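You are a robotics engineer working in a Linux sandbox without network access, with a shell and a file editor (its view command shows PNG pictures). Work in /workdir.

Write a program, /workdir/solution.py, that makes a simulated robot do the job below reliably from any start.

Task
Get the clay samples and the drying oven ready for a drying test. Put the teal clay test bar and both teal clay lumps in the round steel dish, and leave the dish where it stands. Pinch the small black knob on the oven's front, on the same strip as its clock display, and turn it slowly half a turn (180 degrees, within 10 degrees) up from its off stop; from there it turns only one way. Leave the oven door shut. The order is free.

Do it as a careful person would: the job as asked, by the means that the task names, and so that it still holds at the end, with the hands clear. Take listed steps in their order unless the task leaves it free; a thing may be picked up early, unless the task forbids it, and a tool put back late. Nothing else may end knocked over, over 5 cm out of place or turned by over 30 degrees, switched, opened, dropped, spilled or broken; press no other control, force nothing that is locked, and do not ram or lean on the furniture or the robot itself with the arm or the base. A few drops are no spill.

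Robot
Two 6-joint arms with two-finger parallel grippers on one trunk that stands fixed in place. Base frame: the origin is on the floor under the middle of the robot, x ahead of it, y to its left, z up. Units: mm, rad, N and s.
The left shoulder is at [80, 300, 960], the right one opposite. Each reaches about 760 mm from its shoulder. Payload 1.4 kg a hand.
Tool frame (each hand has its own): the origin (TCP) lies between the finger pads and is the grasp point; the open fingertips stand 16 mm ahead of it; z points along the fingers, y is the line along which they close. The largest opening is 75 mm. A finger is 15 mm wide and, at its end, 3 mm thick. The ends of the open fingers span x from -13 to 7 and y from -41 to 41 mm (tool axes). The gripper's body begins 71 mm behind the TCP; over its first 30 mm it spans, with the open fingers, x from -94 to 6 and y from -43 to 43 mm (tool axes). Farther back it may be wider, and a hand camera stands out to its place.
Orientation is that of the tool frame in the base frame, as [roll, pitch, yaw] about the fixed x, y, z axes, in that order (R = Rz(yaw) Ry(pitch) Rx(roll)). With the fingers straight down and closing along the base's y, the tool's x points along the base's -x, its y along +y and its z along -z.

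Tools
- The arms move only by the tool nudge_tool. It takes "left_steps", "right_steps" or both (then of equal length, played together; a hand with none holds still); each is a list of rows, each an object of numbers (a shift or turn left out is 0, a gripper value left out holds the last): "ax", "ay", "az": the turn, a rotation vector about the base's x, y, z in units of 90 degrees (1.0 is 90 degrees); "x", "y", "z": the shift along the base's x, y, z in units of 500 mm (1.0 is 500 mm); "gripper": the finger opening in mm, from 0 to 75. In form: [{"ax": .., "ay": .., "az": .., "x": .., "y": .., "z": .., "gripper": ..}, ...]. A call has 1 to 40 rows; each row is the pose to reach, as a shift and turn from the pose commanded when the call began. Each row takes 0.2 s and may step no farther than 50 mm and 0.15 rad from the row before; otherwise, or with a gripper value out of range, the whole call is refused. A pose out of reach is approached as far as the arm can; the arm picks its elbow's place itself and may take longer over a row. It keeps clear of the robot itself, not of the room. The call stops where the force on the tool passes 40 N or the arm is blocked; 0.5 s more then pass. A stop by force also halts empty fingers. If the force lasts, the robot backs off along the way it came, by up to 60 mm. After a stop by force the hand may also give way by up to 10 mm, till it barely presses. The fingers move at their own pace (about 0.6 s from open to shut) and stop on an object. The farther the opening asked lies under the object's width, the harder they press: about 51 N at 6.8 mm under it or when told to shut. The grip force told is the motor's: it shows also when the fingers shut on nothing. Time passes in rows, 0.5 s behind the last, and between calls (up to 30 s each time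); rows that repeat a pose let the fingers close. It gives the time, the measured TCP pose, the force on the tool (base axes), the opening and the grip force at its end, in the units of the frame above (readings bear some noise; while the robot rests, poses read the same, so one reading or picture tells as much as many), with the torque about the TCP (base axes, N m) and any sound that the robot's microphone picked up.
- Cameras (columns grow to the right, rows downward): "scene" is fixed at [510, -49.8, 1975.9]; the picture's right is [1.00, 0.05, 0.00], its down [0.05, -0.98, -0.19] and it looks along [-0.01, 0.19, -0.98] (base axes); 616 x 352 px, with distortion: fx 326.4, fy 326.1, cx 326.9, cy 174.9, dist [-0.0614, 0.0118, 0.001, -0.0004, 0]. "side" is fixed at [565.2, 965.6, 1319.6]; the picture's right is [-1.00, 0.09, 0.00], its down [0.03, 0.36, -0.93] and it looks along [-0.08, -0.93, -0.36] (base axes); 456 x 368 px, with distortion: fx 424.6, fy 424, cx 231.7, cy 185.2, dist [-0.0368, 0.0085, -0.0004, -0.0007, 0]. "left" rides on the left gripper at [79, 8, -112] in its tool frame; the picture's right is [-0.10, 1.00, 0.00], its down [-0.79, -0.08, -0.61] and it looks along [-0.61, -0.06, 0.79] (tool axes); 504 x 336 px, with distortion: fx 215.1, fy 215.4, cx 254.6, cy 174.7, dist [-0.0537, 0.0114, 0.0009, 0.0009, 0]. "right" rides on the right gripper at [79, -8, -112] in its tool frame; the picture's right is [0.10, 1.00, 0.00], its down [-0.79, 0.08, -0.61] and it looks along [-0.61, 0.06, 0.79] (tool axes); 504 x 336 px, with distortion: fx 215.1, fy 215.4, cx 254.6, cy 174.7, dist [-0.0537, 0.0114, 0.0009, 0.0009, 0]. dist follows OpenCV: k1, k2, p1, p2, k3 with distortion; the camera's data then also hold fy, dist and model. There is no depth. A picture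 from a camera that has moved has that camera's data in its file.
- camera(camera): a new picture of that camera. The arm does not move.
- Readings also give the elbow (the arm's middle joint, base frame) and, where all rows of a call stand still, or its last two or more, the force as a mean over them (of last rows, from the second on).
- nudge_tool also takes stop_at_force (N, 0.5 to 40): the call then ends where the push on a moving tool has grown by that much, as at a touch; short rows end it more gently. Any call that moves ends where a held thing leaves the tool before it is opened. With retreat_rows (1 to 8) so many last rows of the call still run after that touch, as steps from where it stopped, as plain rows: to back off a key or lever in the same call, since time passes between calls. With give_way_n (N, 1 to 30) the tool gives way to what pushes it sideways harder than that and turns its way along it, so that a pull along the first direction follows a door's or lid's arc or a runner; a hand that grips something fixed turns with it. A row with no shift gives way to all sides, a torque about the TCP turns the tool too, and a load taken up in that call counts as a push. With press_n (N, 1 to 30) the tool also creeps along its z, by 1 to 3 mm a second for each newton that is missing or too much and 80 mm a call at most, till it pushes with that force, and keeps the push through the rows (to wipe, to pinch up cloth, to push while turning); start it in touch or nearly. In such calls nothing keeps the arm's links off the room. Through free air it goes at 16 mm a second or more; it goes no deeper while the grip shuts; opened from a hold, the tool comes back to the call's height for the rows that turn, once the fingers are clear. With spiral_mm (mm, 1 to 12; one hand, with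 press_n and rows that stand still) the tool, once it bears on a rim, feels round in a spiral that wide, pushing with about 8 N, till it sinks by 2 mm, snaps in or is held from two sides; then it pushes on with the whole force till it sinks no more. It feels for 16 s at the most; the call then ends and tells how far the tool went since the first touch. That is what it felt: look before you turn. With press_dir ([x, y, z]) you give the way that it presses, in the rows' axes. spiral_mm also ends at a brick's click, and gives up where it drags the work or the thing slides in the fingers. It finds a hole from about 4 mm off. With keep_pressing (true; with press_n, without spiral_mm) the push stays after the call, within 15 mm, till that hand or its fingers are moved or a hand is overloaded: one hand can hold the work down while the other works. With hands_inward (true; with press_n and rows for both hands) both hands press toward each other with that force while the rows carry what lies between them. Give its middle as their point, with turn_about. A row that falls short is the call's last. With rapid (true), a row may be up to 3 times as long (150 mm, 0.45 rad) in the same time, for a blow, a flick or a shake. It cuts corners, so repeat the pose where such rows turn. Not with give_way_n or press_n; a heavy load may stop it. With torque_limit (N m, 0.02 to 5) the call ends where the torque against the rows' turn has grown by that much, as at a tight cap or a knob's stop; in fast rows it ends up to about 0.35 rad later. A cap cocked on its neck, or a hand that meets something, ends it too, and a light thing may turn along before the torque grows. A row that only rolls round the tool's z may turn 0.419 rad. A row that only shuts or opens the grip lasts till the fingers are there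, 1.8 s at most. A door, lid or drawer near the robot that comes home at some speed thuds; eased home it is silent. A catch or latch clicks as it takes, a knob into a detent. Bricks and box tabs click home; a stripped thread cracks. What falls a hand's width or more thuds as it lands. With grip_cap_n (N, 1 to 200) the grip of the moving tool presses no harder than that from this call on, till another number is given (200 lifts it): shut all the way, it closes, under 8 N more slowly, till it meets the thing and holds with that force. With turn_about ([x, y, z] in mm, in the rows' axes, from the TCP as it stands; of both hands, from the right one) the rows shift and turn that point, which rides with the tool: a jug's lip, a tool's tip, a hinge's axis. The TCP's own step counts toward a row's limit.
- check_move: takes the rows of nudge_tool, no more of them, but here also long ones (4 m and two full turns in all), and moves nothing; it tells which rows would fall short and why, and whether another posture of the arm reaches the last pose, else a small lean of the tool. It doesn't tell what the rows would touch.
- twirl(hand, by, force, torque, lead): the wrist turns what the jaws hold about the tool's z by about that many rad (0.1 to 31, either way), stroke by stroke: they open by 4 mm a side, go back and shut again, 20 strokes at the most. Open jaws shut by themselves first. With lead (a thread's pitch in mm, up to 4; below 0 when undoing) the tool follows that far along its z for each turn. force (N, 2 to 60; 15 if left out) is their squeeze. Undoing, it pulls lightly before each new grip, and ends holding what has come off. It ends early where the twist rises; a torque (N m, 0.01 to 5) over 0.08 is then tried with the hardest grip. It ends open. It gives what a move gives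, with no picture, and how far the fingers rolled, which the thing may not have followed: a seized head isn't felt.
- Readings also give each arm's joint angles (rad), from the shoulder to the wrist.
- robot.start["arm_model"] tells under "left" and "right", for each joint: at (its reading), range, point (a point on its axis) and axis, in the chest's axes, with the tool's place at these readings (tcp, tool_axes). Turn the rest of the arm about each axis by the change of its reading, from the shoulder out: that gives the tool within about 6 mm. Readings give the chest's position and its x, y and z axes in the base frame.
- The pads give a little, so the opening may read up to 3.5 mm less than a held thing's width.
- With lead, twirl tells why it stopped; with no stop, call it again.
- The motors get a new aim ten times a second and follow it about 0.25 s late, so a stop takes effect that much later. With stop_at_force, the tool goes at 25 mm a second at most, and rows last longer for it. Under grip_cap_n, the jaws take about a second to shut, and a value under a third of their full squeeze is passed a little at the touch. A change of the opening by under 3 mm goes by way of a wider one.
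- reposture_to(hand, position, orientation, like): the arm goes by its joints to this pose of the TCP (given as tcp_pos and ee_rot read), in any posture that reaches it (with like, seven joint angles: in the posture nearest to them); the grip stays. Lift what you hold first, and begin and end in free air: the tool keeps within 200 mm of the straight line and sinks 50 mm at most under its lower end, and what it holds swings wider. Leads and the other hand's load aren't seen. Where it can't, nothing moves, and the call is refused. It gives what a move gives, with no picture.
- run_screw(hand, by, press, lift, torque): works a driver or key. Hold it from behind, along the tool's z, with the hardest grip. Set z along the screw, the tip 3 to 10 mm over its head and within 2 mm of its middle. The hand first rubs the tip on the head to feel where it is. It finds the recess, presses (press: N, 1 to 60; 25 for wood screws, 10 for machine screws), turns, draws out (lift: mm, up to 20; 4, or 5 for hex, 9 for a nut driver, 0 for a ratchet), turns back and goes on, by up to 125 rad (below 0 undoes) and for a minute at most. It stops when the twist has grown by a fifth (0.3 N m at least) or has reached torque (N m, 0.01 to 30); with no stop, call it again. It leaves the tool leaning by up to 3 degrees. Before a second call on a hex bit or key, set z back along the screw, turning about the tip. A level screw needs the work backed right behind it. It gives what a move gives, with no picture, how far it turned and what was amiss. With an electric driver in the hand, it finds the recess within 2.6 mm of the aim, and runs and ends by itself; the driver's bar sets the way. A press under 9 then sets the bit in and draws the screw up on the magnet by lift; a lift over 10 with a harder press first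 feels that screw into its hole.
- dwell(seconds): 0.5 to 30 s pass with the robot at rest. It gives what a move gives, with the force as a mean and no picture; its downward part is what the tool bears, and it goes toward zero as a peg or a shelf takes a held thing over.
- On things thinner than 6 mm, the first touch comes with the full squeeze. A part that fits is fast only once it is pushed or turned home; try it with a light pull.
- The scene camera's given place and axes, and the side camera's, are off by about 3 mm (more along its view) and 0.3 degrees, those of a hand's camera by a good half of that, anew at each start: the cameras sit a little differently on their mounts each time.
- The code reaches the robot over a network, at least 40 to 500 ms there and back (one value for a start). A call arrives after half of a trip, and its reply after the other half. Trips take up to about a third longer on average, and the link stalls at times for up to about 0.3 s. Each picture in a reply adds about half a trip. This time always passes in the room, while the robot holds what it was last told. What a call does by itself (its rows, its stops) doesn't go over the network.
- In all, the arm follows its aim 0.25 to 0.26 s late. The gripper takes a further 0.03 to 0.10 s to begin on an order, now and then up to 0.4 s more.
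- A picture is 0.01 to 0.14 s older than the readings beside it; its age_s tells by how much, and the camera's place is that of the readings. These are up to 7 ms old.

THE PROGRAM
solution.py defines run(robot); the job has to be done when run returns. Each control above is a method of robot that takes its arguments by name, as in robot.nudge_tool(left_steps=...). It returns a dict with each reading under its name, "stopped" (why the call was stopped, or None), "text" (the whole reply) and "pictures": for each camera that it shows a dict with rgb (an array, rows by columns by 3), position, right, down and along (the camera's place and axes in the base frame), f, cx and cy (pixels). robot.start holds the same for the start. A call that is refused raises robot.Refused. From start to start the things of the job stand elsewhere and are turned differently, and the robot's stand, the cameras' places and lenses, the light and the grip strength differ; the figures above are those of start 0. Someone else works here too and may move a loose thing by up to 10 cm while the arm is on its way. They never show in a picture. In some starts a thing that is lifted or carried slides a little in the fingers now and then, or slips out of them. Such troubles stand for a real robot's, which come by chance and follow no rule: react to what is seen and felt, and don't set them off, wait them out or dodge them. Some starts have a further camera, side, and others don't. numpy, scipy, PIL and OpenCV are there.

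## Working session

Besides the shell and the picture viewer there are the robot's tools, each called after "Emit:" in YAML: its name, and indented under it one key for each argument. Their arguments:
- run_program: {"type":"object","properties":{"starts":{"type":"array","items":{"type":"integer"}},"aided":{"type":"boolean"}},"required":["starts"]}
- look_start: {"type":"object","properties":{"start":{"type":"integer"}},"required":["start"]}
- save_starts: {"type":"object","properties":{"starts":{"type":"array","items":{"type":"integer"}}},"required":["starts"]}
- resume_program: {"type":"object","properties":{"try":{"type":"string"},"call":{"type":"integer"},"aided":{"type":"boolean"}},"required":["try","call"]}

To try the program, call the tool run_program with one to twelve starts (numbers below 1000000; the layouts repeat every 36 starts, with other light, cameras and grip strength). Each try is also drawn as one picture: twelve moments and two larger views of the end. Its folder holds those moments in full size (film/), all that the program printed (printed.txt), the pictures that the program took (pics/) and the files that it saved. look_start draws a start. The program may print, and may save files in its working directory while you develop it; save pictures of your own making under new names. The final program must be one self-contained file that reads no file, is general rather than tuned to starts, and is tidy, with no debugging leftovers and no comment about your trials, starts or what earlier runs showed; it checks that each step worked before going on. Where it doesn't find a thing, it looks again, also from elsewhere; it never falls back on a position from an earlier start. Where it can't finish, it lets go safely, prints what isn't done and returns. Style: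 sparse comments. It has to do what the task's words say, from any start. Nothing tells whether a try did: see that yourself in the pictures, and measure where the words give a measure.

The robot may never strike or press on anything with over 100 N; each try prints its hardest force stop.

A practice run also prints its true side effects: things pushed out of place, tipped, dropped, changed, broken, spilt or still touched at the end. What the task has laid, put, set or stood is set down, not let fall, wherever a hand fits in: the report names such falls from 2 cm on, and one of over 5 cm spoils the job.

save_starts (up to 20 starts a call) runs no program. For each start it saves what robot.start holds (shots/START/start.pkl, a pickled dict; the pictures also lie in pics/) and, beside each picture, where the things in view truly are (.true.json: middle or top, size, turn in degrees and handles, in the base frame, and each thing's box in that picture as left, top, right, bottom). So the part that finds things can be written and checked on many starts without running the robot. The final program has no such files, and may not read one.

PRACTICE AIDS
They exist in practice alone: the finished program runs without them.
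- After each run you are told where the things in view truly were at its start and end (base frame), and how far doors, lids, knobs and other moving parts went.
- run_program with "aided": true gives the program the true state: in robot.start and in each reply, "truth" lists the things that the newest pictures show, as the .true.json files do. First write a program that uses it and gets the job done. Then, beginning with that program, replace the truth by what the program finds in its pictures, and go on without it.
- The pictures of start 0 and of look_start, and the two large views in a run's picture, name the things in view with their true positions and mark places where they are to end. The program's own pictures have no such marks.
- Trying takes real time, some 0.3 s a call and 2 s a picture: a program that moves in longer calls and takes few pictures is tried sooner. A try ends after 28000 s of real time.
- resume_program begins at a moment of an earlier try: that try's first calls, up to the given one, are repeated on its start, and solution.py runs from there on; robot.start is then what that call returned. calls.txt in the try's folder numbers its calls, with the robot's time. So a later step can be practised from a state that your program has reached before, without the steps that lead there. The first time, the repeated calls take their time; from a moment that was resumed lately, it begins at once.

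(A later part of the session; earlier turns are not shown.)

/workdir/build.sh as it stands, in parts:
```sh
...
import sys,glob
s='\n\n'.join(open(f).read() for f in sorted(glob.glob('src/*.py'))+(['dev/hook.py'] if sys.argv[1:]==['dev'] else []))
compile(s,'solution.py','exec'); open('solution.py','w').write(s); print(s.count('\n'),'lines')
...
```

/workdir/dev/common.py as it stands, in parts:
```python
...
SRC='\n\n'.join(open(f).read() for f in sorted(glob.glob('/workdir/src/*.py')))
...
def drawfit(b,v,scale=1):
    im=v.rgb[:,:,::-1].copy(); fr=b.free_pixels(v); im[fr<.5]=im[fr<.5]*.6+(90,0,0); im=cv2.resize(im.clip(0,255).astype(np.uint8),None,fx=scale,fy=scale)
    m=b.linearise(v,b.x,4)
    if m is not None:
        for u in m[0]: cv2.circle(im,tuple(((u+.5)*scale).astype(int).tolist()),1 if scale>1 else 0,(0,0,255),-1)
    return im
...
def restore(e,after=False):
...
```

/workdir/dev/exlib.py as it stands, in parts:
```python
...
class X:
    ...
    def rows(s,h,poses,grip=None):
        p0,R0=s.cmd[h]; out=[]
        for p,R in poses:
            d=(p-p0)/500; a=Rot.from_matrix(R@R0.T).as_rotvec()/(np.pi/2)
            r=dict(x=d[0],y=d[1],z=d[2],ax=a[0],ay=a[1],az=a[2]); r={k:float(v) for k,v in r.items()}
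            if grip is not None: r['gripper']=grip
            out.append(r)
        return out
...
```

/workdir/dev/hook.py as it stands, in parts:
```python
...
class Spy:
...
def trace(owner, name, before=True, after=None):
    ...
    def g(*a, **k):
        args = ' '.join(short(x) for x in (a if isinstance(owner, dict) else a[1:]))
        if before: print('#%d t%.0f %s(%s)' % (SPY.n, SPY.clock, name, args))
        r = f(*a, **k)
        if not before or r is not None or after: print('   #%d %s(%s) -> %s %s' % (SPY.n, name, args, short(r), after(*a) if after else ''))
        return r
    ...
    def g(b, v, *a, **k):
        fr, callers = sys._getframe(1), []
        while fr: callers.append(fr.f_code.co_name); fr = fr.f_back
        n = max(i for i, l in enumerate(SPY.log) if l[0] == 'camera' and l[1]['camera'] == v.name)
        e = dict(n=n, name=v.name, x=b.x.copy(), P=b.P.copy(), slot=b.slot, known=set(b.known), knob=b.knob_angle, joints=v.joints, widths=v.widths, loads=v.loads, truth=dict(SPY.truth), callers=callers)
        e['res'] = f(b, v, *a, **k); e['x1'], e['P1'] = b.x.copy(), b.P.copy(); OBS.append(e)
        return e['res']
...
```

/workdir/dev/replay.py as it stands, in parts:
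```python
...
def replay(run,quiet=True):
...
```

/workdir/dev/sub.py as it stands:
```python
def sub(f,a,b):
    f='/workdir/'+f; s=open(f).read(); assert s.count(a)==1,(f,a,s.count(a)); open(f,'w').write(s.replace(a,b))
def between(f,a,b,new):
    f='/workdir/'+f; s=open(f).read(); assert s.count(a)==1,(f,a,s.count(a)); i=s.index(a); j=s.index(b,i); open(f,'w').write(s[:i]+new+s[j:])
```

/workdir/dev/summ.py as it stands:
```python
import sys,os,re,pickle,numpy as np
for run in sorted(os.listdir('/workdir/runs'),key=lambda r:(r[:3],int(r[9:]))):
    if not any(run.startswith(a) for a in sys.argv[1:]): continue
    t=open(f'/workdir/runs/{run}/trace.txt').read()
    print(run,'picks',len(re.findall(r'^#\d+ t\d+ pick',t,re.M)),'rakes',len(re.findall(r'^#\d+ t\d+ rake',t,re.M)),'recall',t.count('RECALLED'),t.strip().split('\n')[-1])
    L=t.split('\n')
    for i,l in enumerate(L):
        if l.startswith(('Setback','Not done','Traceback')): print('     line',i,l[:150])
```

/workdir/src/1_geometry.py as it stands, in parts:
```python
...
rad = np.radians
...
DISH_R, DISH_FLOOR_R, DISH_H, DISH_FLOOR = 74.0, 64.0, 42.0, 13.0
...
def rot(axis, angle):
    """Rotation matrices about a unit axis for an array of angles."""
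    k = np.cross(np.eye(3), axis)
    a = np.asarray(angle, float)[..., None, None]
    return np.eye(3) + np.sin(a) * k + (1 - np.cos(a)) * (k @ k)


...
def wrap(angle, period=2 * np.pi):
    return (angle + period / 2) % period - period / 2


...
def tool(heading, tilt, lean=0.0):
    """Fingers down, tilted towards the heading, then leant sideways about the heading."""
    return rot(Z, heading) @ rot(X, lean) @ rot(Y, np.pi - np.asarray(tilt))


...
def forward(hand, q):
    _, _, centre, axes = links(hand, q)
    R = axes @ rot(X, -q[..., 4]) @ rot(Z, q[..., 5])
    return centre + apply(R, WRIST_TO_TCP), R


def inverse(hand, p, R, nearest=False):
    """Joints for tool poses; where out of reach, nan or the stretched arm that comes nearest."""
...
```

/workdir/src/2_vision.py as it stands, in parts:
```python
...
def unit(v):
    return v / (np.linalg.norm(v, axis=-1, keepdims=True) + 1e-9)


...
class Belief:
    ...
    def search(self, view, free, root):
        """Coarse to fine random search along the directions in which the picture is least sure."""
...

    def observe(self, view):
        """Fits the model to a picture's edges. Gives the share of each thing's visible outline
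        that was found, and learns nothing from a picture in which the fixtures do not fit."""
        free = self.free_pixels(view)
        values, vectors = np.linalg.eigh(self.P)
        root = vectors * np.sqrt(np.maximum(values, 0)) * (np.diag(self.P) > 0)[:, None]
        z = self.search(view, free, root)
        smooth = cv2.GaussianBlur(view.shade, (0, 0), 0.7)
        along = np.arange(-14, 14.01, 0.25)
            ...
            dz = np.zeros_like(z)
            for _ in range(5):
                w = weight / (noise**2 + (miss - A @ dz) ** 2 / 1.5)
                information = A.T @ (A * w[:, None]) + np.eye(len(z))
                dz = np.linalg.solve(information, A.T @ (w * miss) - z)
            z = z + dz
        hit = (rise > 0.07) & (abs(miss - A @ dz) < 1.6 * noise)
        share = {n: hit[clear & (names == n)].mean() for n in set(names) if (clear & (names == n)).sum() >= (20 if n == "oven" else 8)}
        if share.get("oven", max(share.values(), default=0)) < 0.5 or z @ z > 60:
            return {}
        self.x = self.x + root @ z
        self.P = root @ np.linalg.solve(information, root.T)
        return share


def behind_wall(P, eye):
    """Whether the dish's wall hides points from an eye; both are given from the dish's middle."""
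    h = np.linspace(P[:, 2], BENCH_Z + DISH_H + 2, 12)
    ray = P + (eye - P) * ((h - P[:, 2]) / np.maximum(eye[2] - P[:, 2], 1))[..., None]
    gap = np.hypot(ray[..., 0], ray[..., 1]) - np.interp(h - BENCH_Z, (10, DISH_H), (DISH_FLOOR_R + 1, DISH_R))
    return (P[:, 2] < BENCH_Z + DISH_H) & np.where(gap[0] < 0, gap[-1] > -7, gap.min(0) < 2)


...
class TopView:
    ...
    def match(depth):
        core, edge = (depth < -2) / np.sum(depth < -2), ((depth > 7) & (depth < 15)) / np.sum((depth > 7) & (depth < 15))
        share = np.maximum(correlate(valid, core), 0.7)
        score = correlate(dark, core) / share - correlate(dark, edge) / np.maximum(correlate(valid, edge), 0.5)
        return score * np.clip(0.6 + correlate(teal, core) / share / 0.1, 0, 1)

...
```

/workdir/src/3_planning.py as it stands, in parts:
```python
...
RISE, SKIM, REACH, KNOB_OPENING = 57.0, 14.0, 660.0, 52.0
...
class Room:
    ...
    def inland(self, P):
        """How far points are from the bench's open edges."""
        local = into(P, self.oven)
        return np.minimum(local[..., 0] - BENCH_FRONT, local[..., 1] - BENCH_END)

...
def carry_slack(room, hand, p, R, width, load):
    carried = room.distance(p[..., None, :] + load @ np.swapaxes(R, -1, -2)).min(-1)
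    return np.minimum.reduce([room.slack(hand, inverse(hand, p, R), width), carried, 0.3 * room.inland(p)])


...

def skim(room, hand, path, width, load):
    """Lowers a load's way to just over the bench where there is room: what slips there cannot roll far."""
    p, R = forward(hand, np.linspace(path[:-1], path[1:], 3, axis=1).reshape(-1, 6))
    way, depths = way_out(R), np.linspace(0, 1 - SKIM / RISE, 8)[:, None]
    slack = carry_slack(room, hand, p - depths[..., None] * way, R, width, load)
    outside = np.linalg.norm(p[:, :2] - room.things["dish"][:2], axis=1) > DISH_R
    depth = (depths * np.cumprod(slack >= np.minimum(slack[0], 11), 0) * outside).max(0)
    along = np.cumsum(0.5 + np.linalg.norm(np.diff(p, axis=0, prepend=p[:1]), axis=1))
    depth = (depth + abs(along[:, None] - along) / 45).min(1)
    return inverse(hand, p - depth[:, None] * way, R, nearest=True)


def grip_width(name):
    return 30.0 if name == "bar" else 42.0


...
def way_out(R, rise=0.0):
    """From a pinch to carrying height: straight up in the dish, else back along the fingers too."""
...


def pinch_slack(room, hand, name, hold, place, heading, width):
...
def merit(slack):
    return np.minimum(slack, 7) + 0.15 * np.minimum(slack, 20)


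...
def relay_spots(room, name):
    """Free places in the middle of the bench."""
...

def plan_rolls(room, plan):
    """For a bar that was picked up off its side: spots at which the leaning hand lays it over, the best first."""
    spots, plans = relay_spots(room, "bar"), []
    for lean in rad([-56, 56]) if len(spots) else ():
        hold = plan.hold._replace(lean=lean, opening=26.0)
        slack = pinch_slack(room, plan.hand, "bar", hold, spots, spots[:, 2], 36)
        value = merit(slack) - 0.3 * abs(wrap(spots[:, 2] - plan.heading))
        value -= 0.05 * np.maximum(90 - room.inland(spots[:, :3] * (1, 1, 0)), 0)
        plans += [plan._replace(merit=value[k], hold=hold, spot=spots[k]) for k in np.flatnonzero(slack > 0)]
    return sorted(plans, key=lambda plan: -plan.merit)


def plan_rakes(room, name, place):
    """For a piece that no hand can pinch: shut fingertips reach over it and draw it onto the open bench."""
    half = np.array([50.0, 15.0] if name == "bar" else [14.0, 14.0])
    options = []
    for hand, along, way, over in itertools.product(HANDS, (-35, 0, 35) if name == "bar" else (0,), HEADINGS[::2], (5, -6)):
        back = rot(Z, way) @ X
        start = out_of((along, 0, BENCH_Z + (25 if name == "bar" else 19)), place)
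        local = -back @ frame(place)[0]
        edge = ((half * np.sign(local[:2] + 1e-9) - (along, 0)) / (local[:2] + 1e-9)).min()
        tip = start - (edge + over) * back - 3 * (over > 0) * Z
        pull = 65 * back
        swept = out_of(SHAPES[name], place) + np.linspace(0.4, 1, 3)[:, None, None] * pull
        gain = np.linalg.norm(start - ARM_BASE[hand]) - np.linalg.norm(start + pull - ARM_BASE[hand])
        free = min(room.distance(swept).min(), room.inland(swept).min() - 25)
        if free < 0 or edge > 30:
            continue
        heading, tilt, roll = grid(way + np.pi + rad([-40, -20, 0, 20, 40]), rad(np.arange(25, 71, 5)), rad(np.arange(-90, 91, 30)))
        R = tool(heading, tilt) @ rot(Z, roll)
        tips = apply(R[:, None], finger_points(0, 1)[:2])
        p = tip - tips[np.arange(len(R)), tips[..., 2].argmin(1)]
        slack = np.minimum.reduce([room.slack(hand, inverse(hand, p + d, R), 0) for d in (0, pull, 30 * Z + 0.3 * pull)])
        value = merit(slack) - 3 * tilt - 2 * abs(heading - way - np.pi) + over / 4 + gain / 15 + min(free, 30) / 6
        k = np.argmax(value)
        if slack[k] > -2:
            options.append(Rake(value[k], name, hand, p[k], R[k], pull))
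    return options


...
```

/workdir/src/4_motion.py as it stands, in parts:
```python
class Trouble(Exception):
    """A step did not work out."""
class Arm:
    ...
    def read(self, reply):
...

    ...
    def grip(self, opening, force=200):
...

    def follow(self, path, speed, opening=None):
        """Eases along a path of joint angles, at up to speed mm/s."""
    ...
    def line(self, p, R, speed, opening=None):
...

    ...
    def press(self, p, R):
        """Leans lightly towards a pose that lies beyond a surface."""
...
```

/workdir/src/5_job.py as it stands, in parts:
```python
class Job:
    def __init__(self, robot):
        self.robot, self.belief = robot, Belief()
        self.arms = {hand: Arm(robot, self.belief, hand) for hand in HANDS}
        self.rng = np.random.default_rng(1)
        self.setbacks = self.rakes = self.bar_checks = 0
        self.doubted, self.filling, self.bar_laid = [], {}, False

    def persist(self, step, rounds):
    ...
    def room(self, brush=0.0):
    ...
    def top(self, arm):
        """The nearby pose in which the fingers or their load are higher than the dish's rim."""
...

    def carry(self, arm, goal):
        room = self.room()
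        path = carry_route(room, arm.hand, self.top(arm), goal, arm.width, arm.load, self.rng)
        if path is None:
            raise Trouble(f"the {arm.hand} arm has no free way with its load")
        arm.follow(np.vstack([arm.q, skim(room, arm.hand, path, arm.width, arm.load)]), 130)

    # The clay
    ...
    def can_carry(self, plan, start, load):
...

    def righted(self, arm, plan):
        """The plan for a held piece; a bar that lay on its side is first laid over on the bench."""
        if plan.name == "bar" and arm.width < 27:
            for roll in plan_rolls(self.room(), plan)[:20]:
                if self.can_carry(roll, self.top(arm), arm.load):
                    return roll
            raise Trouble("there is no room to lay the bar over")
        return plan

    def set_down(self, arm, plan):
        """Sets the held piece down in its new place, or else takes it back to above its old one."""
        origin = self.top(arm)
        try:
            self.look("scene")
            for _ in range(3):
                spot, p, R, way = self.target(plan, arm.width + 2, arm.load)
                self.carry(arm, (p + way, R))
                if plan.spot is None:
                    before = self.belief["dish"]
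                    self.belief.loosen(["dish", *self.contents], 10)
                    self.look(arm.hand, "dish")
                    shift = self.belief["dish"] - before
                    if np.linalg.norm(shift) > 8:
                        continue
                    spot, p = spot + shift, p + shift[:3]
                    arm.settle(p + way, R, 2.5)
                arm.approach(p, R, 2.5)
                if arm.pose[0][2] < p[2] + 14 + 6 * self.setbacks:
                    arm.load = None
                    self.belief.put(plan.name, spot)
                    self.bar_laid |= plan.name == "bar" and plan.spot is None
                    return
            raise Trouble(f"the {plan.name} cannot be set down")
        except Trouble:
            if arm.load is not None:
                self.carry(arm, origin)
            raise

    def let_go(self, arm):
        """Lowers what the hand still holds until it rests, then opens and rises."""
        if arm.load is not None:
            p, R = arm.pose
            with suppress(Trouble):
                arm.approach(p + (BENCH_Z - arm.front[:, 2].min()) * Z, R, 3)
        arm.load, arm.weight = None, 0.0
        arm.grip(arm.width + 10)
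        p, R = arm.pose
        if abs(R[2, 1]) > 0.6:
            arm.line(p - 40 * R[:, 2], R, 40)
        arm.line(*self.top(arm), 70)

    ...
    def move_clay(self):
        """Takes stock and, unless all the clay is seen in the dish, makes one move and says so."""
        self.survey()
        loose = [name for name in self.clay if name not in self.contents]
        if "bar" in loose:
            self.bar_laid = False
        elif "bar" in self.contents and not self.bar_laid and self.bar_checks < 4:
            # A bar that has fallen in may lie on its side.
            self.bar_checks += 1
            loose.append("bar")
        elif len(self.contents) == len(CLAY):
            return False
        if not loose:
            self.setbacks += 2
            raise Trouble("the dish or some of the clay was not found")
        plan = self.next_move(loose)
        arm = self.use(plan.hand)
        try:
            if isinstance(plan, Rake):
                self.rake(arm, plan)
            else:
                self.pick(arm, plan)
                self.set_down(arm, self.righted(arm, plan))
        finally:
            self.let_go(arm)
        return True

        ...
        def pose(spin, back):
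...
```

View /workdir/runs/020_start11/film.png

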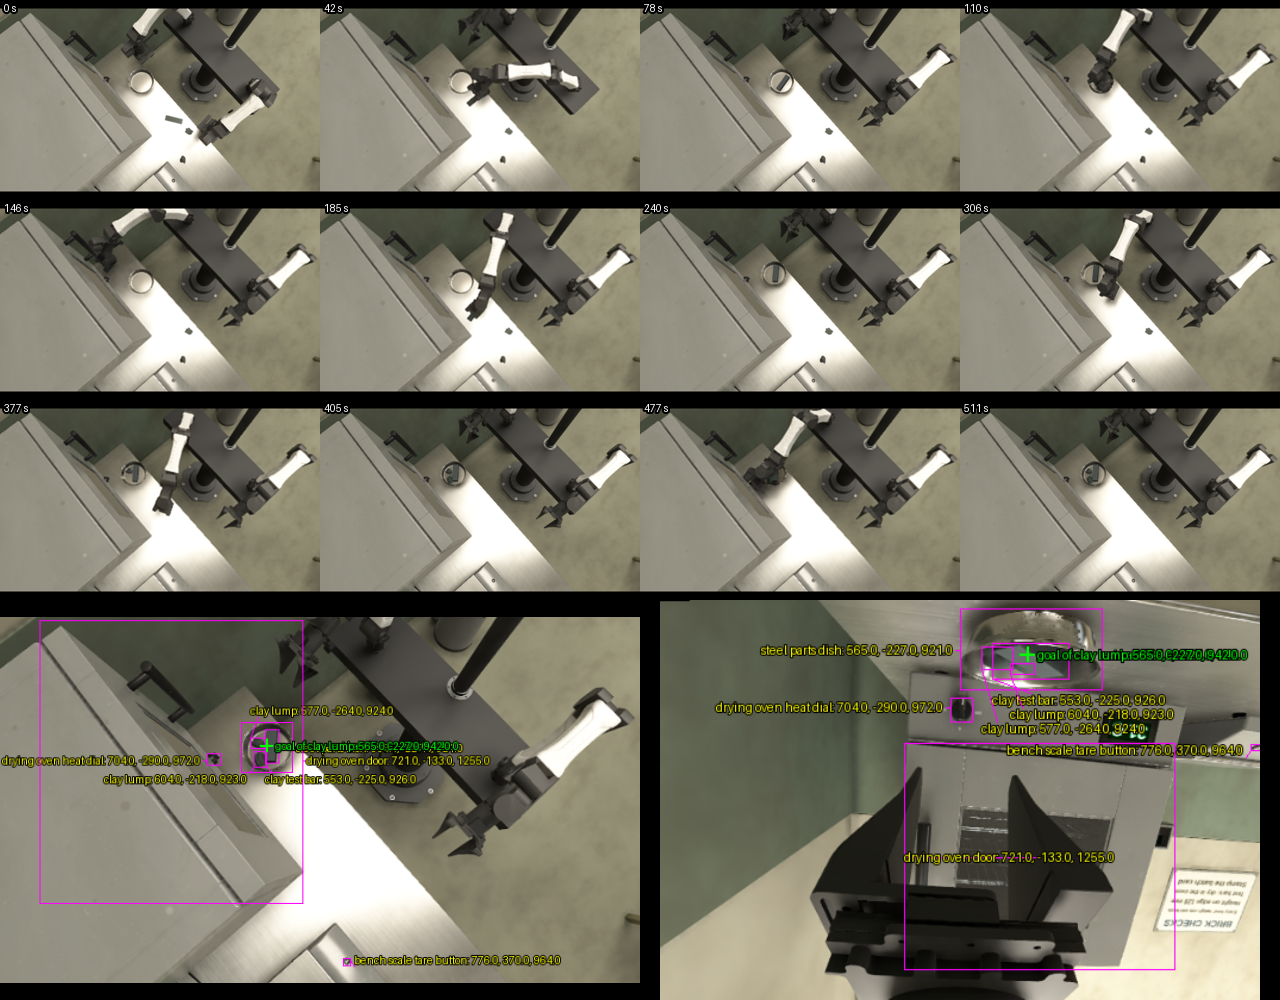

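```bash
cd /workdir && awk '/^#65 t185 set_down/{p=1} p{print; n++} n>48{exit}' runs/020_start11/trace.txt | cut -c1-250; echo ......; awk '/^#24 t114 set_down/{p=1} p{print; n++} n>16{exit}' runs/020_start11/trace.txt | cut -c1-200; cat runs/020_start11/printed.txt | tail -5
```

```text
#65 t185 set_down(right T(15.0 bar right t51 l0 s0 o56 h10 None))
   #66 observe(view:scene) -> {dish:0.77 firs:1.00 oven:0.93 seco:1.00} 
      #67 t190 r rows 17 tcp [ 549.3 -138.9  982.5] F [ 6.1  5.5 -0.6] w 29.0 53.9  
         held test bar [  1.1   4.3 -23.8] tilt 178 z 952.0
   #68 observe(view:right) -> {dish:0.38 oven:0.88 seco:0.80} off [ 0.   0.8 -0.8  2.5  0.1 -1.3] tcp [-4.  -2.1 -8.7]
      #69 t194 r rows 16 tcp [623.7  28.7 943. ] F [-4.9 -4.1 -2.3] w 29.0 54.1  
         held test bar [  5.7  -2.3 -20.3] tilt 180 z 913.0
#69 t194 let_go(right)
      #70 t195 r rows 2 tcp [625.   30.3 943.2] F [3.7 1.  3.2] w 29.0 54.5  
         held test bar [  5.3  -1.8 -21.4] tilt 179 z 913.0
      #71 t196 r rows 2 tcp [626.7  28.4 942.5] F [6.  3.9 5.9] w 29.0 54.0  
         held test bar [  3.8   0.4 -20.7] tilt 180 z 913.0
      #72 t197 r rows 2 tcp [627.   29.6 941.8] F [5.6 4.  6.2] w 29.0 53.7  
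         held test bar [  4.8  -0.3 -19.9] tilt 180 z 912.0
   #72 approach([620.   23.3 917.3] arr 3) -> 15.04 err [ 3.2  1.2 14.6] sag [-0.1 -0.  -0.2 -0.2 -0.2 -0. ]
      #73 t199 r rows 4 tcp [627.3  29.  943.1] F [2.5 2.5 1. ] w 38.9 0.1  
      #74 t201 r rows 6 tcp [604.7  24.8 980.9] F [13.  10.2  3.3] w 38.9 0.1  
Setback: the dish is not seen where it was.
#74 t201 survey()
      #75 t205 r rows 17 tcp [ 397.2 -299.5 1067.7] F [3.6 2.4 3.3] w 38.9 0.1  
   #77 find_dish( view:scene) -> [0.60 [ 564.9 -231.1    0.     0.     0. ]] 
   #77 observe(view:scene) -> {dish:0.77 oven:0.94} 
   #77 find_clay( view:scene) -> {bar:[627.6  22.7   0.1   0.    0. ] firs:[542.2 236.9  -0.    0.    0. ] seco:[672.4 330.5  -0.    0.    0. ]} 
   #77 observe(view:scene) -> {bar:1.00 dish:0.77 firs:1.00 oven:0.94 seco:0.93} 
   #77 survey() -> None {bar:[629.   23.2   9.    0.    0. ] dish:[ 564.7 -230.8    0.     0.     0. ] firs:[542.7 237.2  -0.2   0.    0. ] oven:[ 715.7 -293.    -0.2    0.     0. ] seco:[673.2 331.1  -0.2   0.    0. ]} in []
      TRUE bar[628.0, 25.0, 912.0, 9.0, 180] dish[564.0, -227.0, 921.0, -54.0, 0] lump0[542.0, 237.0, 909.0, 95.0, 22] lump1[673.0, 333.0, 910.0, 78.0, 26]
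#77 t206 pick(right T(14.0 bar right t51 l10 s0 o56 h9 None))
      #78 t213 r rows 16 tcp [591.4  13.4 988.6] F [-3.1 -2.2 -0.6] w 56.1 0.0  
   #79 observe(view:right) -> {bar:0.89 oven:0.97 seco:0.61} off [-0.2  0.8 -0.8  2.6 -0.2 -1.1] tcp [ -3.2  -6.3 -10. ]
      #80 t214 r rows 2 tcp [591.6  16.  989.6] F [-1.3 -1.4  0.5] w 56.1 0.0  
      #81 t216 r rows 5 tcp [606.3  21.1 963.2] F [-12.7  -7.3  -2. ] w 56.1 0.1  
      #82 t217 r rows 2 tcp [610.4  21.9 956.5] F [-7.4 -3.8 -1.9] w 56.1 0.1  
      #83 t218 r rows 2 tcp [617.   23.8 949.1] F [-1.4 -0.2  0.3] w 56.1 0.0  
      #84 t219 r rows 2 tcp [622.6  26.4 942.4] F [-8.7 -5.2 -0.7] w 56.1 0.1  
      #85 t220 r rows 2 tcp [626.3  27.2 933.9] F [-9.7 -5.8 -2.5] w 56.1 0.2  
   #85 approach([622.1  20.7 922.7] arr 2.00) -> 1.27 err [ 0.5  0.9 -0. ] sag [-0.1 -0.  -0.1  0.1  0.  -0. ]
      #86 t221 r rows 4 tcp [629.7  28.  937.5] F [-3.2 -1.7 -0.4] w 30.0 53.7  
      #87 t222 r rows 3 tcp [627.5  26.4 941.5] F [-7.6 -4.6 -3.6] w 30.0 54.0  
         held test bar [  3.6   3.9 -14.4] tilt 176 z 917.0
   #87 pick(right T(14.0 bar right t51 l10 s0 o56 h9 None)) -> None {dish:[ 564.7 -230.8    0.     0.     0. ] firs:[542.7 237.2  -0.2   0.    0. ] oven:[ 715.7 -293.    -0.2    0.     0. ] seco:[673.1 331.3  -0.2   0.    0. ]} in []
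      TRUE bar[627.0, 25.0, 917.0, 10.0, 176] dish[564.0, -227.0, 921.0, -54.0, 0] lump0[542.0, 237.0, 909.0, 95.0, 22] lump1[673.0, 333.0, 910.0, 78.0, 26]
#87 t222 set_down(right T(14.0 bar right t51 l10 s0 o56 h9 None))
   #88 observe(view:scene) -> {dish:0.70 firs:1.00 oven:0.94 seco:1.00} 
      #89 t227 r rows 19 tcp [ 554.5 -225.7  989.6] F [-2.   0.7 -2.7] w 30.0 54.1  
         held test bar [  3.9  -0.1 -13.5] tilt 176 z 970.0
   #90 observe(view:right) -> {dish:0.90 firs:0.86 oven:0.80 seco:0.79} off [-0.1  0.8 -0.8  2.4 -0.2 -0.7] tcp [-4.  -1.4 -5.7]
      #91 t229 r rows 2 tcp [ 553.6 -222.5  990.4] F [-4.6  0.  -2. ] w 30.0 53.8  
         held test bar [  2.8  -2.1 -14.5] tilt 176 z 970.0
      #92 t230 r rows 3 tcp [ 554.5 -221.9  983.6] F [ 0.3 -0.2  0.2] w 30.0 53.9  
......
#24 t114 set_down(right T(6.9 bar right t30 l-56 s0 o26 h17 [ 631.4 -352.6    0.3    0.     0. ]))
   #25 observe(view:scene) -> {dish:1.00 firs:1.00 oven:0.94 seco:0.86} 
      #26 t119 r rows 22 tcp [ 616.4 -336.4  940.4] F [ 4.8  1.2 -0.7] w 24.8 53.7  
         held test bar [ 0.7  4.8 -4.4] tilt 35 z 932.0
      #27 t120 r rows 2 tcp [ 618.6 -340.4  932.7] F [-6.9 -1.5 -1.1] w 24.8 54.1  
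         held test bar [ 1.4  5.4 -2.7] tilt 35 z 925.0
      #28 t121 r rows 2 tcp [ 624.  -343.9  931.4] F [-1.7  0.1 -1. ] w 24.8 54.4  
         held test bar [ 1.   5.4 -3.4] tilt 34 z 923.0
   #28 approach([ 625.3 -348.7  925. ] arr 2.50) -> 1.56 err [-0.6  0.2  1.4] sag [ 0.  -0.   0.1 -0.4 -0.4 -0.1]
   #28 set_down(right T(6.9 bar right t30 l-56 s0 o26 h17 [ 631.4 -352.6    0.3    0.     0. ])) -> None {bar:[ 631.4 -352.6   15.     0.     0. ] dish:[ 561.7 -164.2    0.     0.     0. ] firs:[542.6
      TRUE bar[629.0, -345.0, 923.0, 17.0, 34] dish[561.0, -162.0, 921.0, -72.0, 0] lump0[542.0, 237.0, 909.0, 95.0, 22] lump1[673.0, 333.0, 910.0, 78.0, 26]
#28 t121 let_go(right)
      #29 t122 r rows 4 tcp [ 626.8 -346.   937.3] F [ 2.4  0.9 -0.8] w 34.6 0.7  
      #30 t124 r rows 8 tcp [ 600.2 -323.7  954.8] F [5.6 0.9 0.4] w 34.6 0.0  
      #31 t126 r rows 5 tcp [ 582.7 -310.   986.7] F [-4.7 -2.5 -2. ] w 34.6 0.0  
#31 t126 survey()
      #32 t129 r rows 13 tcp [ 392.  -296.  1061.8] F [2.2 0.6 2.6] w 34.6 0.1  
```

```bash
cd /workdir && cat > dev/t_slide.py <<'E'
import re,sys,glob,numpy as np
n=0;ev=[]
for f in sorted(glob.glob('/workdir/runs/*/trace.txt')):
    L=open(f).read().split('\n'); last=None; out=[]
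    for i,l in enumerate(L):
        if re.match(r'#\d+ t\d+ pick',l): last=None; n+=1; name=l.split('T(')[1][:34] if 'T(' in l else ''
        m=re.search(r'held (.*?) \[(.*?)\] tilt (\S+) z (\S+)',l)
        if m:
            d=np.array(m.group(2).split(),float); w=re.search(r' w (\S+)',L[i-1]); rows=re.search(r'rows (\d+)',L[i-1])
            if last is not None and abs(d-last[0])[[0,2]].max()>5 and int(rows.group(1))>3: out.append('slide %s %s->%s tilt %s->%s w %s->%s rows %s'%(m.group(1),last[0],d,last[1],m.group(3),last[2],w.group(1),rows.group(1)))
            last=(d,m.group(3),w.group(1))
        if 'left the tool' in l or (last is not None and re.search(r' w 0\.\d',l) and 'rows' in l and 'left the' not in l and False): out.append('SLIP '+name+' '+l.strip()[:14]+re.search(r'stopped in row \d+',l).group(0)+' '+re.search(r'rows \d+',l).group(0)); last=None
    if out: print(f.split('/')[3]); [print('    ',o) for o in out]
print(n,'picks')
E
python3 dev/t_slide.py | cut -c1-170 | tail -90
```

```text
Traceback (most recent call last):
  File "/workdir/dev/t_slide.py", line 12, in <module>
    if 'left the tool' in l or (last is not None and re.search(r' w 0\.\d',l) and 'rows' in l and 'left the' not in l and False): out.append('SLIP '+name+' '+l.strip()[:14]+re.search(r'stopped in row \d+',l).group(0)+' '+re.search(r'rows \d+',l).group(0)); last=None
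                                                                                                                                                                                                                             ^^^^^^^^^^^^^^^^^^^^^^^^^^^^^^
AttributeError: 'NoneType' object has no attribute 'group'
```

```bash
cd /workdir && python3 - <<'E'
s=open('dev/t_slide.py').read()
i=s.index("        if 'left the tool'"); j=s.index("    if out:")
s=s[:i]+"        if 'left the tool' in l and 'Setback' not in l: out.append('SLIP '+name+' '+l.strip()[:22]+' '+l.split(' w ')[-1][:32]); last=None\n"+s[j:]
open('dev/t_slide.py','w').write(s)
E
python3 dev/t_slide.py | cut -c1-150 | tail -80
```

```text
010_start3
     SLIP 15.1 bar left t51 l0 s0 o56 h23 No #15 t35 l rows 8 tcp [ 0.0 40.0 stopped in row 8 (left 
     SLIP 15.1 bar left t51 l0 s0 o56 h23 No Starting over, as the  Starting over, as the left arm w
     SLIP 15.3 bar right t51 l0 s0 o56 h22 N #33 t71 r rows 8 tcp [ 0.0 39.1 stopped in row 8 (right
     SLIP 15.3 bar right t51 l0 s0 o56 h22 N Starting over, as the  Starting over, as the right arm 
012_start0
     SLIP 7.8 first lump left t45 l0 s0 o70  #55 t97 l rows 4 tcp [ 0.0 38.9 stopped in row 4 (left 
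     SLIP 7.8 first lump left t45 l0 s0 o70  Starting over, as the  Starting over, as the left arm w
012_start9
     SLIP 15.5 bar right t45 l0 s0 o56 h353  #19 t31 r rows 8 tcp [ 0.0 40.1 stopped in row 8 (right
     SLIP 15.5 bar right t45 l0 s0 o56 h353  Starting over, as the  Starting over, as the right arm 
014_start28
     SLIP 10.1 first lump right t38 l0 s-2 o #72 t127 r rows 4 tcp  26.2 0.0 stopped in row 1 (right
015_start30
     SLIP 8.5 second lump right t51 l0 s-2 o #146 t253 r rows 16 tc 24.8 0.2 stopped in row 8 (right
     SLIP -3.6 first lump left t45 l0 s-2 o7 #197 t334 l rows 7 tcp 27.8 0.0 stopped in row 7 (left 
016_start1
     SLIP 6.6 first lump left t55 l0 s-2 o70 #48 t72 l rows 3 tcp [ 14.0 2.1 stopped in row 3 (left 
016_start15
     SLIP 6.0 first lump left t55 l0 s-2 o70 #82 t120 l rows 34 tcp 20.8 0.1 stopped in row 25 (left
016_start17
     slide lump [ 2.1  6.2 -6.4]->[ -1.5  -0.5 -12. ] tilt 26->25 w 35.1->35.1 rows 26
     slide lump [10.1  0.7 -9.9]->[15.7 -0.2 -9.3] tilt 31->31 w 29.2->29.2 rows 12
016_start19
     SLIP 4.9 first lump right t55 l0 s-2 o7 #138 t234 r rows 3 tcp 22.4 0.0 stopped in row 3 (right
019_start10
     slide lump [16.  -6.4 -6.6]->[ 13.7  -3.4 -13. ] tilt 21->19 w 43.0->42.3 rows 26
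019_start11
     SLIP 15.8 bar right t38 l0 s0 o56 h-0 N #43 t71 r rows 11 tcp  0.0 36.8 stopped in row 11 (righ
019_start12
     slide test bar [ 3.4  2.2 -4.8]->[ 9.5  6.5 -4.8] tilt 1->0 w 29.5->29.5 rows 17
019_start13
     SLIP 10.3 second lump right t45 l0 s-2  #52 t77 r rows 17 tcp  20.5 0.1 stopped in row 8 (right
019_start17
     SLIP 10.5 bar right t51 l-19 s0 o56 h78 #25 t47 r rows 18 tcp  0.0 42.5 stopped in row 14 (righ
     slide lump [ 2.4  3.3 -6.6]->[  2.3  -1.5 -12. ] tilt 26->24 w 36.2->34.3 rows 25
     slide lump [  2.3  -1.5 -12. ]->[ 1.   3.1 -6.8] tilt 24->25 w 34.3->34.3 rows 6
     slide lump [ 1.   3.1 -6.8]->[ 2.5  6.1 -1.4] tilt 25->26 w 34.3->34.3 rows 26
     slide lump [ 7.8  6.4 -2.4]->[ 3.4  0.3 -8.6] tilt 26->25 w 34.0->34.0 rows 26
     SLIP 5.0 first lump left t51 l0 s-2 o70 #160 t282 l rows 20 tc 8.1 0.1 stopped in row 16 (left 
019_start20
     slide lump [  4.3  -0.8 -12.1]->[ 3.5 -2.6 -5.7] tilt 27->27 w 44.2->44.2 rows 29
019_start7
     SLIP 6.4 first lump left t55 l0 s-2 o70 #75 t119 l rows 23 tcp 18.7 0.1 stopped in row 9 (left 
019_start9
     SLIP 15.5 bar right t45 l0 s0 o56 h354  #24 t38 r rows 18 tcp  0.0 39.8 stopped in row 10 (righ
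     slide lump [13.3 -0.9 -6.2]->[ 13.7  -1.1 -11.9] tilt 22->22 w 40.8->40.8 rows 25
020_start11
     slide test bar [ 4.9  1.6 -5.4]->[  1.1   4.3 -23.8] tilt 179->178 w 29.4->29.0 rows 17
211 picks
```

```bash
cd /workdir && cat > /tmp/e2.py <<'E'
import sys; sys.path.insert(0,'/workdir/dev')
from sub import *
between('src/3_planning.py','def skim(','def grip_width','''def skim(room, hand, path, width, load, hop):
    """Lowers a load's way to just over the bench where there is room, so that what slips cannot roll far,
    and raises it by a hop over the dish's rim, so that what has slid down a little does not catch there."""
    p, R = forward(hand, np.linspace(path[:-1], path[1:], 3, axis=1).reshape(-1, 6))
    way, depths = way_out(R), np.linspace(0, 1 - SKIM / RISE, 8)[:, None]
    slack = carry_slack(room, hand, p - depths[..., None] * way, R, width, load)
    r = np.linalg.norm((p[:, None] + load @ np.swapaxes(R, 1, 2))[..., :2] - room.things["dish"][:2], axis=2)
    depth = (depths * np.cumprod(slack >= np.minimum(slack[0], 11), 0) * (r.min(1) > DISH_R)).max(0)
    depth[(r.min(1) < DISH_R + 12) & (r.max(1) > DISH_R - 4)] = -hop / RISE
    along = np.cumsum(0.5 + np.linalg.norm(np.diff(p, axis=0, prepend=p[:1]), axis=1))
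    depth = (depth + abs(along[:, None] - along) / 45).min(1)
    return inverse(hand, p - depth[:, None] * way, R, nearest=True)


''')
between('src/3_planning.py','def plan_rolls(','def plan_rakes(','''def plan_rolls(room, plan, sense):
    """For a bar that was picked up off its side: spots at which the leaning hand lays it over, the best first."""
    spots, plans = relay_spots(room, "bar"), []
    for lean in (54, 58, 62) if len(spots) else ():
        hold = plan.hold._replace(lean=sense * rad(lean), opening=26.0)
        slack = pinch_slack(room, plan.hand, "bar", hold, spots, spots[:, 2], 36)
        value = merit(slack) + lean / 3 - 0.3 * abs(wrap(spots[:, 2] - plan.heading))
        value -= 0.05 * np.maximum(90 - room.inland(spots[:, :3] * (1, 1, 0)), 0)
        plans += [plan._replace(merit=value[k], hold=hold, spot=spots[k]) for k in np.flatnonzero(slack > 0)]
    return sorted(plans, key=lambda plan: -plan.merit)


''')
sub('src/5_job.py','''    def carry(self, arm, goal):
''','''    def carry(self, arm, name, goal):
''')
sub('src/5_job.py','''        arm.follow(np.vstack([arm.q, skim(room, arm.hand, path, arm.width, arm.load)]), 130)
''','''        path = skim(room, arm.hand, path, arm.width, arm.load, 14 if name == "bar" else 4)
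        arm.follow(np.vstack([arm.q, path]), 130)
''')
sub('src/5_job.py','self.carry(arm, (p + way, R))','self.carry(arm, plan.name, (p + way, R))')
sub('src/5_job.py','self.carry(arm, origin)','self.carry(arm, plan.name, origin)')
between('src/5_job.py','    def righted(','    def set_down(','''    def bar_plan(self, arm, plan):
        """A bar that lay on its side is first laid over on the bench. Its top is taken to face away
        from where it was last brought to the dish's rim, over which it will have tumbled."""
        p, dish = arm.pose[0], np.r_[self.belief["dish"][:2], 0]
        if arm.width > 27:
            self.tumbled_from = dish + DISH_R * unit((p - dish) * (1, 1, 0))
            return plan
        sense = np.copysign(1, (p - self.tumbled_from) @ rot(Z, plan.heading)[:, 1])
        for roll in plan_rolls(self.room(), plan, sense)[:20]:
            if self.can_carry(roll, self.top(arm), arm.load):
                self.tumbled_from = roll.spot[:3] - 200 * sense * rot(Z, roll.spot[2])[:, 1]
                return roll
        raise Trouble("there is no room to lay the bar over")

''')
sub('src/5_job.py','''                self.set_down(arm, self.righted(arm, plan))
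''','''                self.set_down(arm, self.bar_plan(arm, plan) if plan.name == "bar" else plan)
''')
sub('src/5_job.py','''        self.doubted, self.filling, self.bar_laid = [], {}, False
''','''        self.doubted, self.filling = [], {}
        self.bar_laid, self.tumbled_from = False, np.zeros(3)
''')
sub('src/5_job.py','''        arm.grip(arm.width + 10)
        p, R = arm.pose
        if abs(R[2, 1]) > 0.6:
            arm.line(p - 40 * R[:, 2], R, 40)
''','''        p, R = arm.pose
        finger_beneath = abs(R[2, 1]) > 0.7
        if finger_beneath:
            arm.press(p - 8 * Z, R)
        arm.grip(arm.width + 10)
        if finger_beneath:
            arm.line(p - 45 * R[:, 2] * (1, 1, 0), R, 40)
''')
E
python3 /tmp/e2.py && cat > dev/extra.py <<'E'
_init = Job.__init__
def init(j, r):
    _init(j, r); j.tumbled_from = np.array([561., -88., 0])
Job.__init__ = init
E
sed -i "s#\['dev/hook.py'\] if sys.argv\[1:\]==\['dev'\] else \[\]#['dev/hook.py']+['dev/%s.py'%a for a in sys.argv[2:]] if sys.argv[1:2]==['dev'] else []#" build.sh && ./build.sh dev extra && python3 - <<'E'
import sys; sys.path.insert(0,'/workdir/dev')
from common import *
print([round(abs(tool(0,rad(t),rad(l))[2,1]),2) for t in (0,30,55) for l in (19,54)])
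E
```

```text
1667 lines
[np.float64(0.33), np.float64(0.81), np.float64(0.33), np.float64(0.81), np.float64(0.33), np.float64(0.81)]
```

Emit:
resume_program:
  try: "019_start11"
  call: 46
  aided: true

```text
start 11: the program ran to its end; ended at 428 s after 242 calls; force stops 0; side effects: none; picture: runs/021_start11/film.png
truly, at the start (base frame, mm): clay test bar middle [563.0, 131.0, 912.0], turned -55.0 degrees; steel parts dish middle [561.0, -162.0, 921.0], turned -72.0 degrees; clay lump middle [542.0, 237.0, 909.0], turned 95.0 degrees; clay lump middle [673.0, 333.0, 910.0], turned 78.0 degrees; drying oven heat dial middle [704.0, -290.0, 972.0], turned to 0.0 degrees (shut 0.0, open 270.0); bench scale tare button middle [776.0, 370.0, 964.0], slid to -0.0 (shut 0.0, open 2.0)
truly, at the end (base frame, mm): clay test bar middle [562.0, -169.0, 926.0], turned 22.0 degrees; steel parts dish middle [559.0, -161.0, 921.0], turned -75.0 degrees; clay lump middle [562.0, -128.0, 923.0], turned 70.0 degrees; clay lump middle [575.0, -200.0, 924.0], turned 16.0 degrees; drying oven heat dial middle [704.0, -290.0, 972.0], turned to 179.7 degrees (shut 0.0, open 270.0); bench scale tare button middle [776.0, 370.0, 964.0], slid to -0.0 (shut 0.0, open 2.0); drying oven door middle [721.0, -133.0, 1255.0], turned to 0.0 degrees (shut 0.0, open 110.0)
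truly, parts that move: drying oven heat dial turns from 0 (shut) to 270 (open) degrees: 0 at the start, 0 to 179.7 on the way, 179.7 at the end; bench scale tare button slides from 0 (shut) to 2 (open) mm: -0 at the start, -0 to -0 on the way, -0 at the end; drying oven door turns from 0 (shut) to 110 (open) degrees: 0 at the start, 0 to 0 on the way, 0 at the end
```

```bash
cd /workdir && python3 dev/summ.py 021; awk '/set_down\(right T\(.* l-[56]/{p=1} p{print; n++} n>18{exit}' runs/021_start11/trace.txt | cut -c1-170;  grep -n "TRUE" runs/021_start11/trace.txt | cut -c1-90 | head -12
```

```text
021_start11 picks 6 rakes 0 recall 0 END calls 242 clock 428 cpu 33
     line 290 Setback: the first lump cannot be set down.
#18 t101 set_down(right T(25.6 bar right t30 l-58 s0 o26 h15 [ 630.8 -353.     0.3    0.     0. ]))
   #19 observe(view:scene) -> {firs:1.00 oven:0.95 seco:0.93} 
      #20 t107 r rows 23 tcp [ 617.4 -337.3  940.8] F [3.1 1.9 0.4] w 24.8 53.4  
         held test bar [-3.4 -3.7 -3.5] tilt 33 z 933.0
      #21 t108 r rows 2 tcp [ 619.1 -341.4  934.9] F [-6.5  0.4  0.3] w 24.8 54.6  
         held test bar [-3.4 -3.4 -3.3] tilt 33 z 927.0
      #22 t109 r rows 2 tcp [ 626.9 -345.2  932. ] F [ 1.7  0.5 -1.2] w 24.8 53.6  
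         held test bar [-4.1 -3.9 -4. ] tilt 32 z 923.0
      #23 t110 r rows 2 tcp [ 624.5 -346.   929.2] F [ 6.6  1.9 -1.2] w 24.8 53.9  
         held test bar [-3.4 -4.2 -4.8] tilt 32 z 920.0
   #23 approach([ 624.7 -349.   924.8] arr 2.50) -> 0.67 err [ 0.6 -0.   0.1] sag [-0.  -0.1 -0.1 -0.2 -0.2 -0.2]
   #23 set_down(right T(25.6 bar right t30 l-58 s0 o26 h15 [ 630.8 -353.     0.3    0.     0. ])) -> None {bar:[ 630.8 -353.    15.     0.     0. ] dish:[ 562.4 -164.6   
      TRUE bar[620.0, -350.0, 920.0, 18.0, 32] dish[561.0, -162.0, 921.0, -72.0, 0] lump0[542.0, 237.0, 909.0, 95.0, 22] lump1[673.0, 333.0, 910.0, 78.0, 26]
#23 t110 let_go(right)
      #24 t111 r rows 3 tcp [ 624.5 -346.2  927.9] F [-4.9 -0.7  2. ] w 24.8 53.9  
      #25 t112 r rows 2 tcp [ 624.7 -347.3  927.5] F [1.3 1.4 3.4] w 24.8 53.9  
      #26 t114 r rows 4 tcp [ 625.6 -347.5  931.9] F [-1.7 -0.9  0.6] w 34.6 0.3  
      #27 t116 r rows 9 tcp [ 595.9 -326.5  933. ] F [ 5.7 -0.1 -0.3] w 34.6 0.1  
      #28 t118 r rows 8 tcp [ 567.4 -299.4  985.3] F [ 0.3 -0.7 -3.1] w 34.6 0.1  
8:      TRUE bar[558.0, -149.0, 929.0, 15.0, 90] dish[561.0, -162.0, 921.0, -72.0, 0] lump
32:      TRUE bar[557.0, -148.0, 941.0, 16.0, 90] dish[561.0, -162.0, 921.0, -72.0, 0] lum
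45:      TRUE bar[620.0, -350.0, 920.0, 18.0, 32] dish[561.0, -162.0, 921.0, -72.0, 0] lum
59:      TRUE bar[617.0, -350.0, 912.0, 20.0, 0] dish[559.0, -160.0, 921.0, -74.0, 0] lump
75:      TRUE bar[617.0, -354.0, 921.0, 20.0, 1] dish[559.0, -160.0, 921.0, -74.0, 0] lump
93:      TRUE bar[553.0, -147.0, 927.0, 15.0, 1] dish[559.0, -160.0, 921.0, -74.0, 0] lump
104:      TRUE bar[554.0, -147.0, 926.0, 15.0, 0] dish[559.0, -160.0, 921.0, -74.0, 0] lum
131:      TRUE bar[554.0, -147.0, 926.0, 15.0, 0] dish[559.0, -160.0, 921.0, -74.0, 0] lum
144:      TRUE bar[554.0, -147.0, 926.0, 15.0, 0] dish[559.0, -160.0, 921.0, -74.0, 0] lum
155:      TRUE bar[554.0, -147.0, 926.0, 15.0, 0] dish[559.0, -160.0, 921.0, -74.0, 0] lum
172:      TRUE bar[554.0, -147.0, 926.0, 15.0, 0] dish[559.0, -160.0, 921.0, -74.0, 0] lum
192:      TRUE bar[554.0, -147.0, 926.0, 15.0, 0] dish[559.0, -160.0, 921.0, -74.0, 0] lum
```

```bash
cd /workdir && cat > /tmp/t2.py <<'E'
import sys; sys.path.insert(0,'/workdir/dev')
from common import *
ims=[]
for run,n in (('019_start9',78),('019_start13',123)):
    e=[e for e in replay(run) if e['n']==n][0]
    b,v=restore(e); ims.append(drawfit(b,v))
    # look inside observe
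    import inspect
    src=SRC[SRC.index('    def observe('):SRC.index('def behind_wall')].replace("        if share.get(\"oven\"","        print(share, z@z, {n:int((clear&(names==n)).sum()) for n in set(names)}); self.xz=self.x+root@z\n        if share.get(\"oven\"")
    import textwrap; g=dict(globals()); exec(textwrap.dedent(src),g); g['observe'](b,v); b.x=b.xz; ims.append(drawfit(b,v))
cv2.imwrite('/workdir/dev/o.png',np.vstack([np.hstack(ims[:2]),np.hstack(ims[2:])]))
E
python3 /tmp/t2.py
```

```text
{np.str_('bar'): np.float64(0.6428571428571429), np.str_('oven'): np.float64(0.4666666666666667), np.str_('dish'): np.float64(0.8823529411764706)} 3.565612990681756 {np.str_('bar'): 14, np.str_('oven'): 75, np.str_('dish'): 34}
{np.str_('second lump'): np.float64(0.9354838709677419), np.str_('bar'): np.float64(0.6625), np.str_('oven'): np.float64(0.48148148148148145), np.str_('dish'): np.float64(0.8571428571428571)} 4.14419914869374 {np.str_('second lump'): 31, np.str_('bar'): 80, np.str_('oven'): 54, np.str_('dish'): 49}
```

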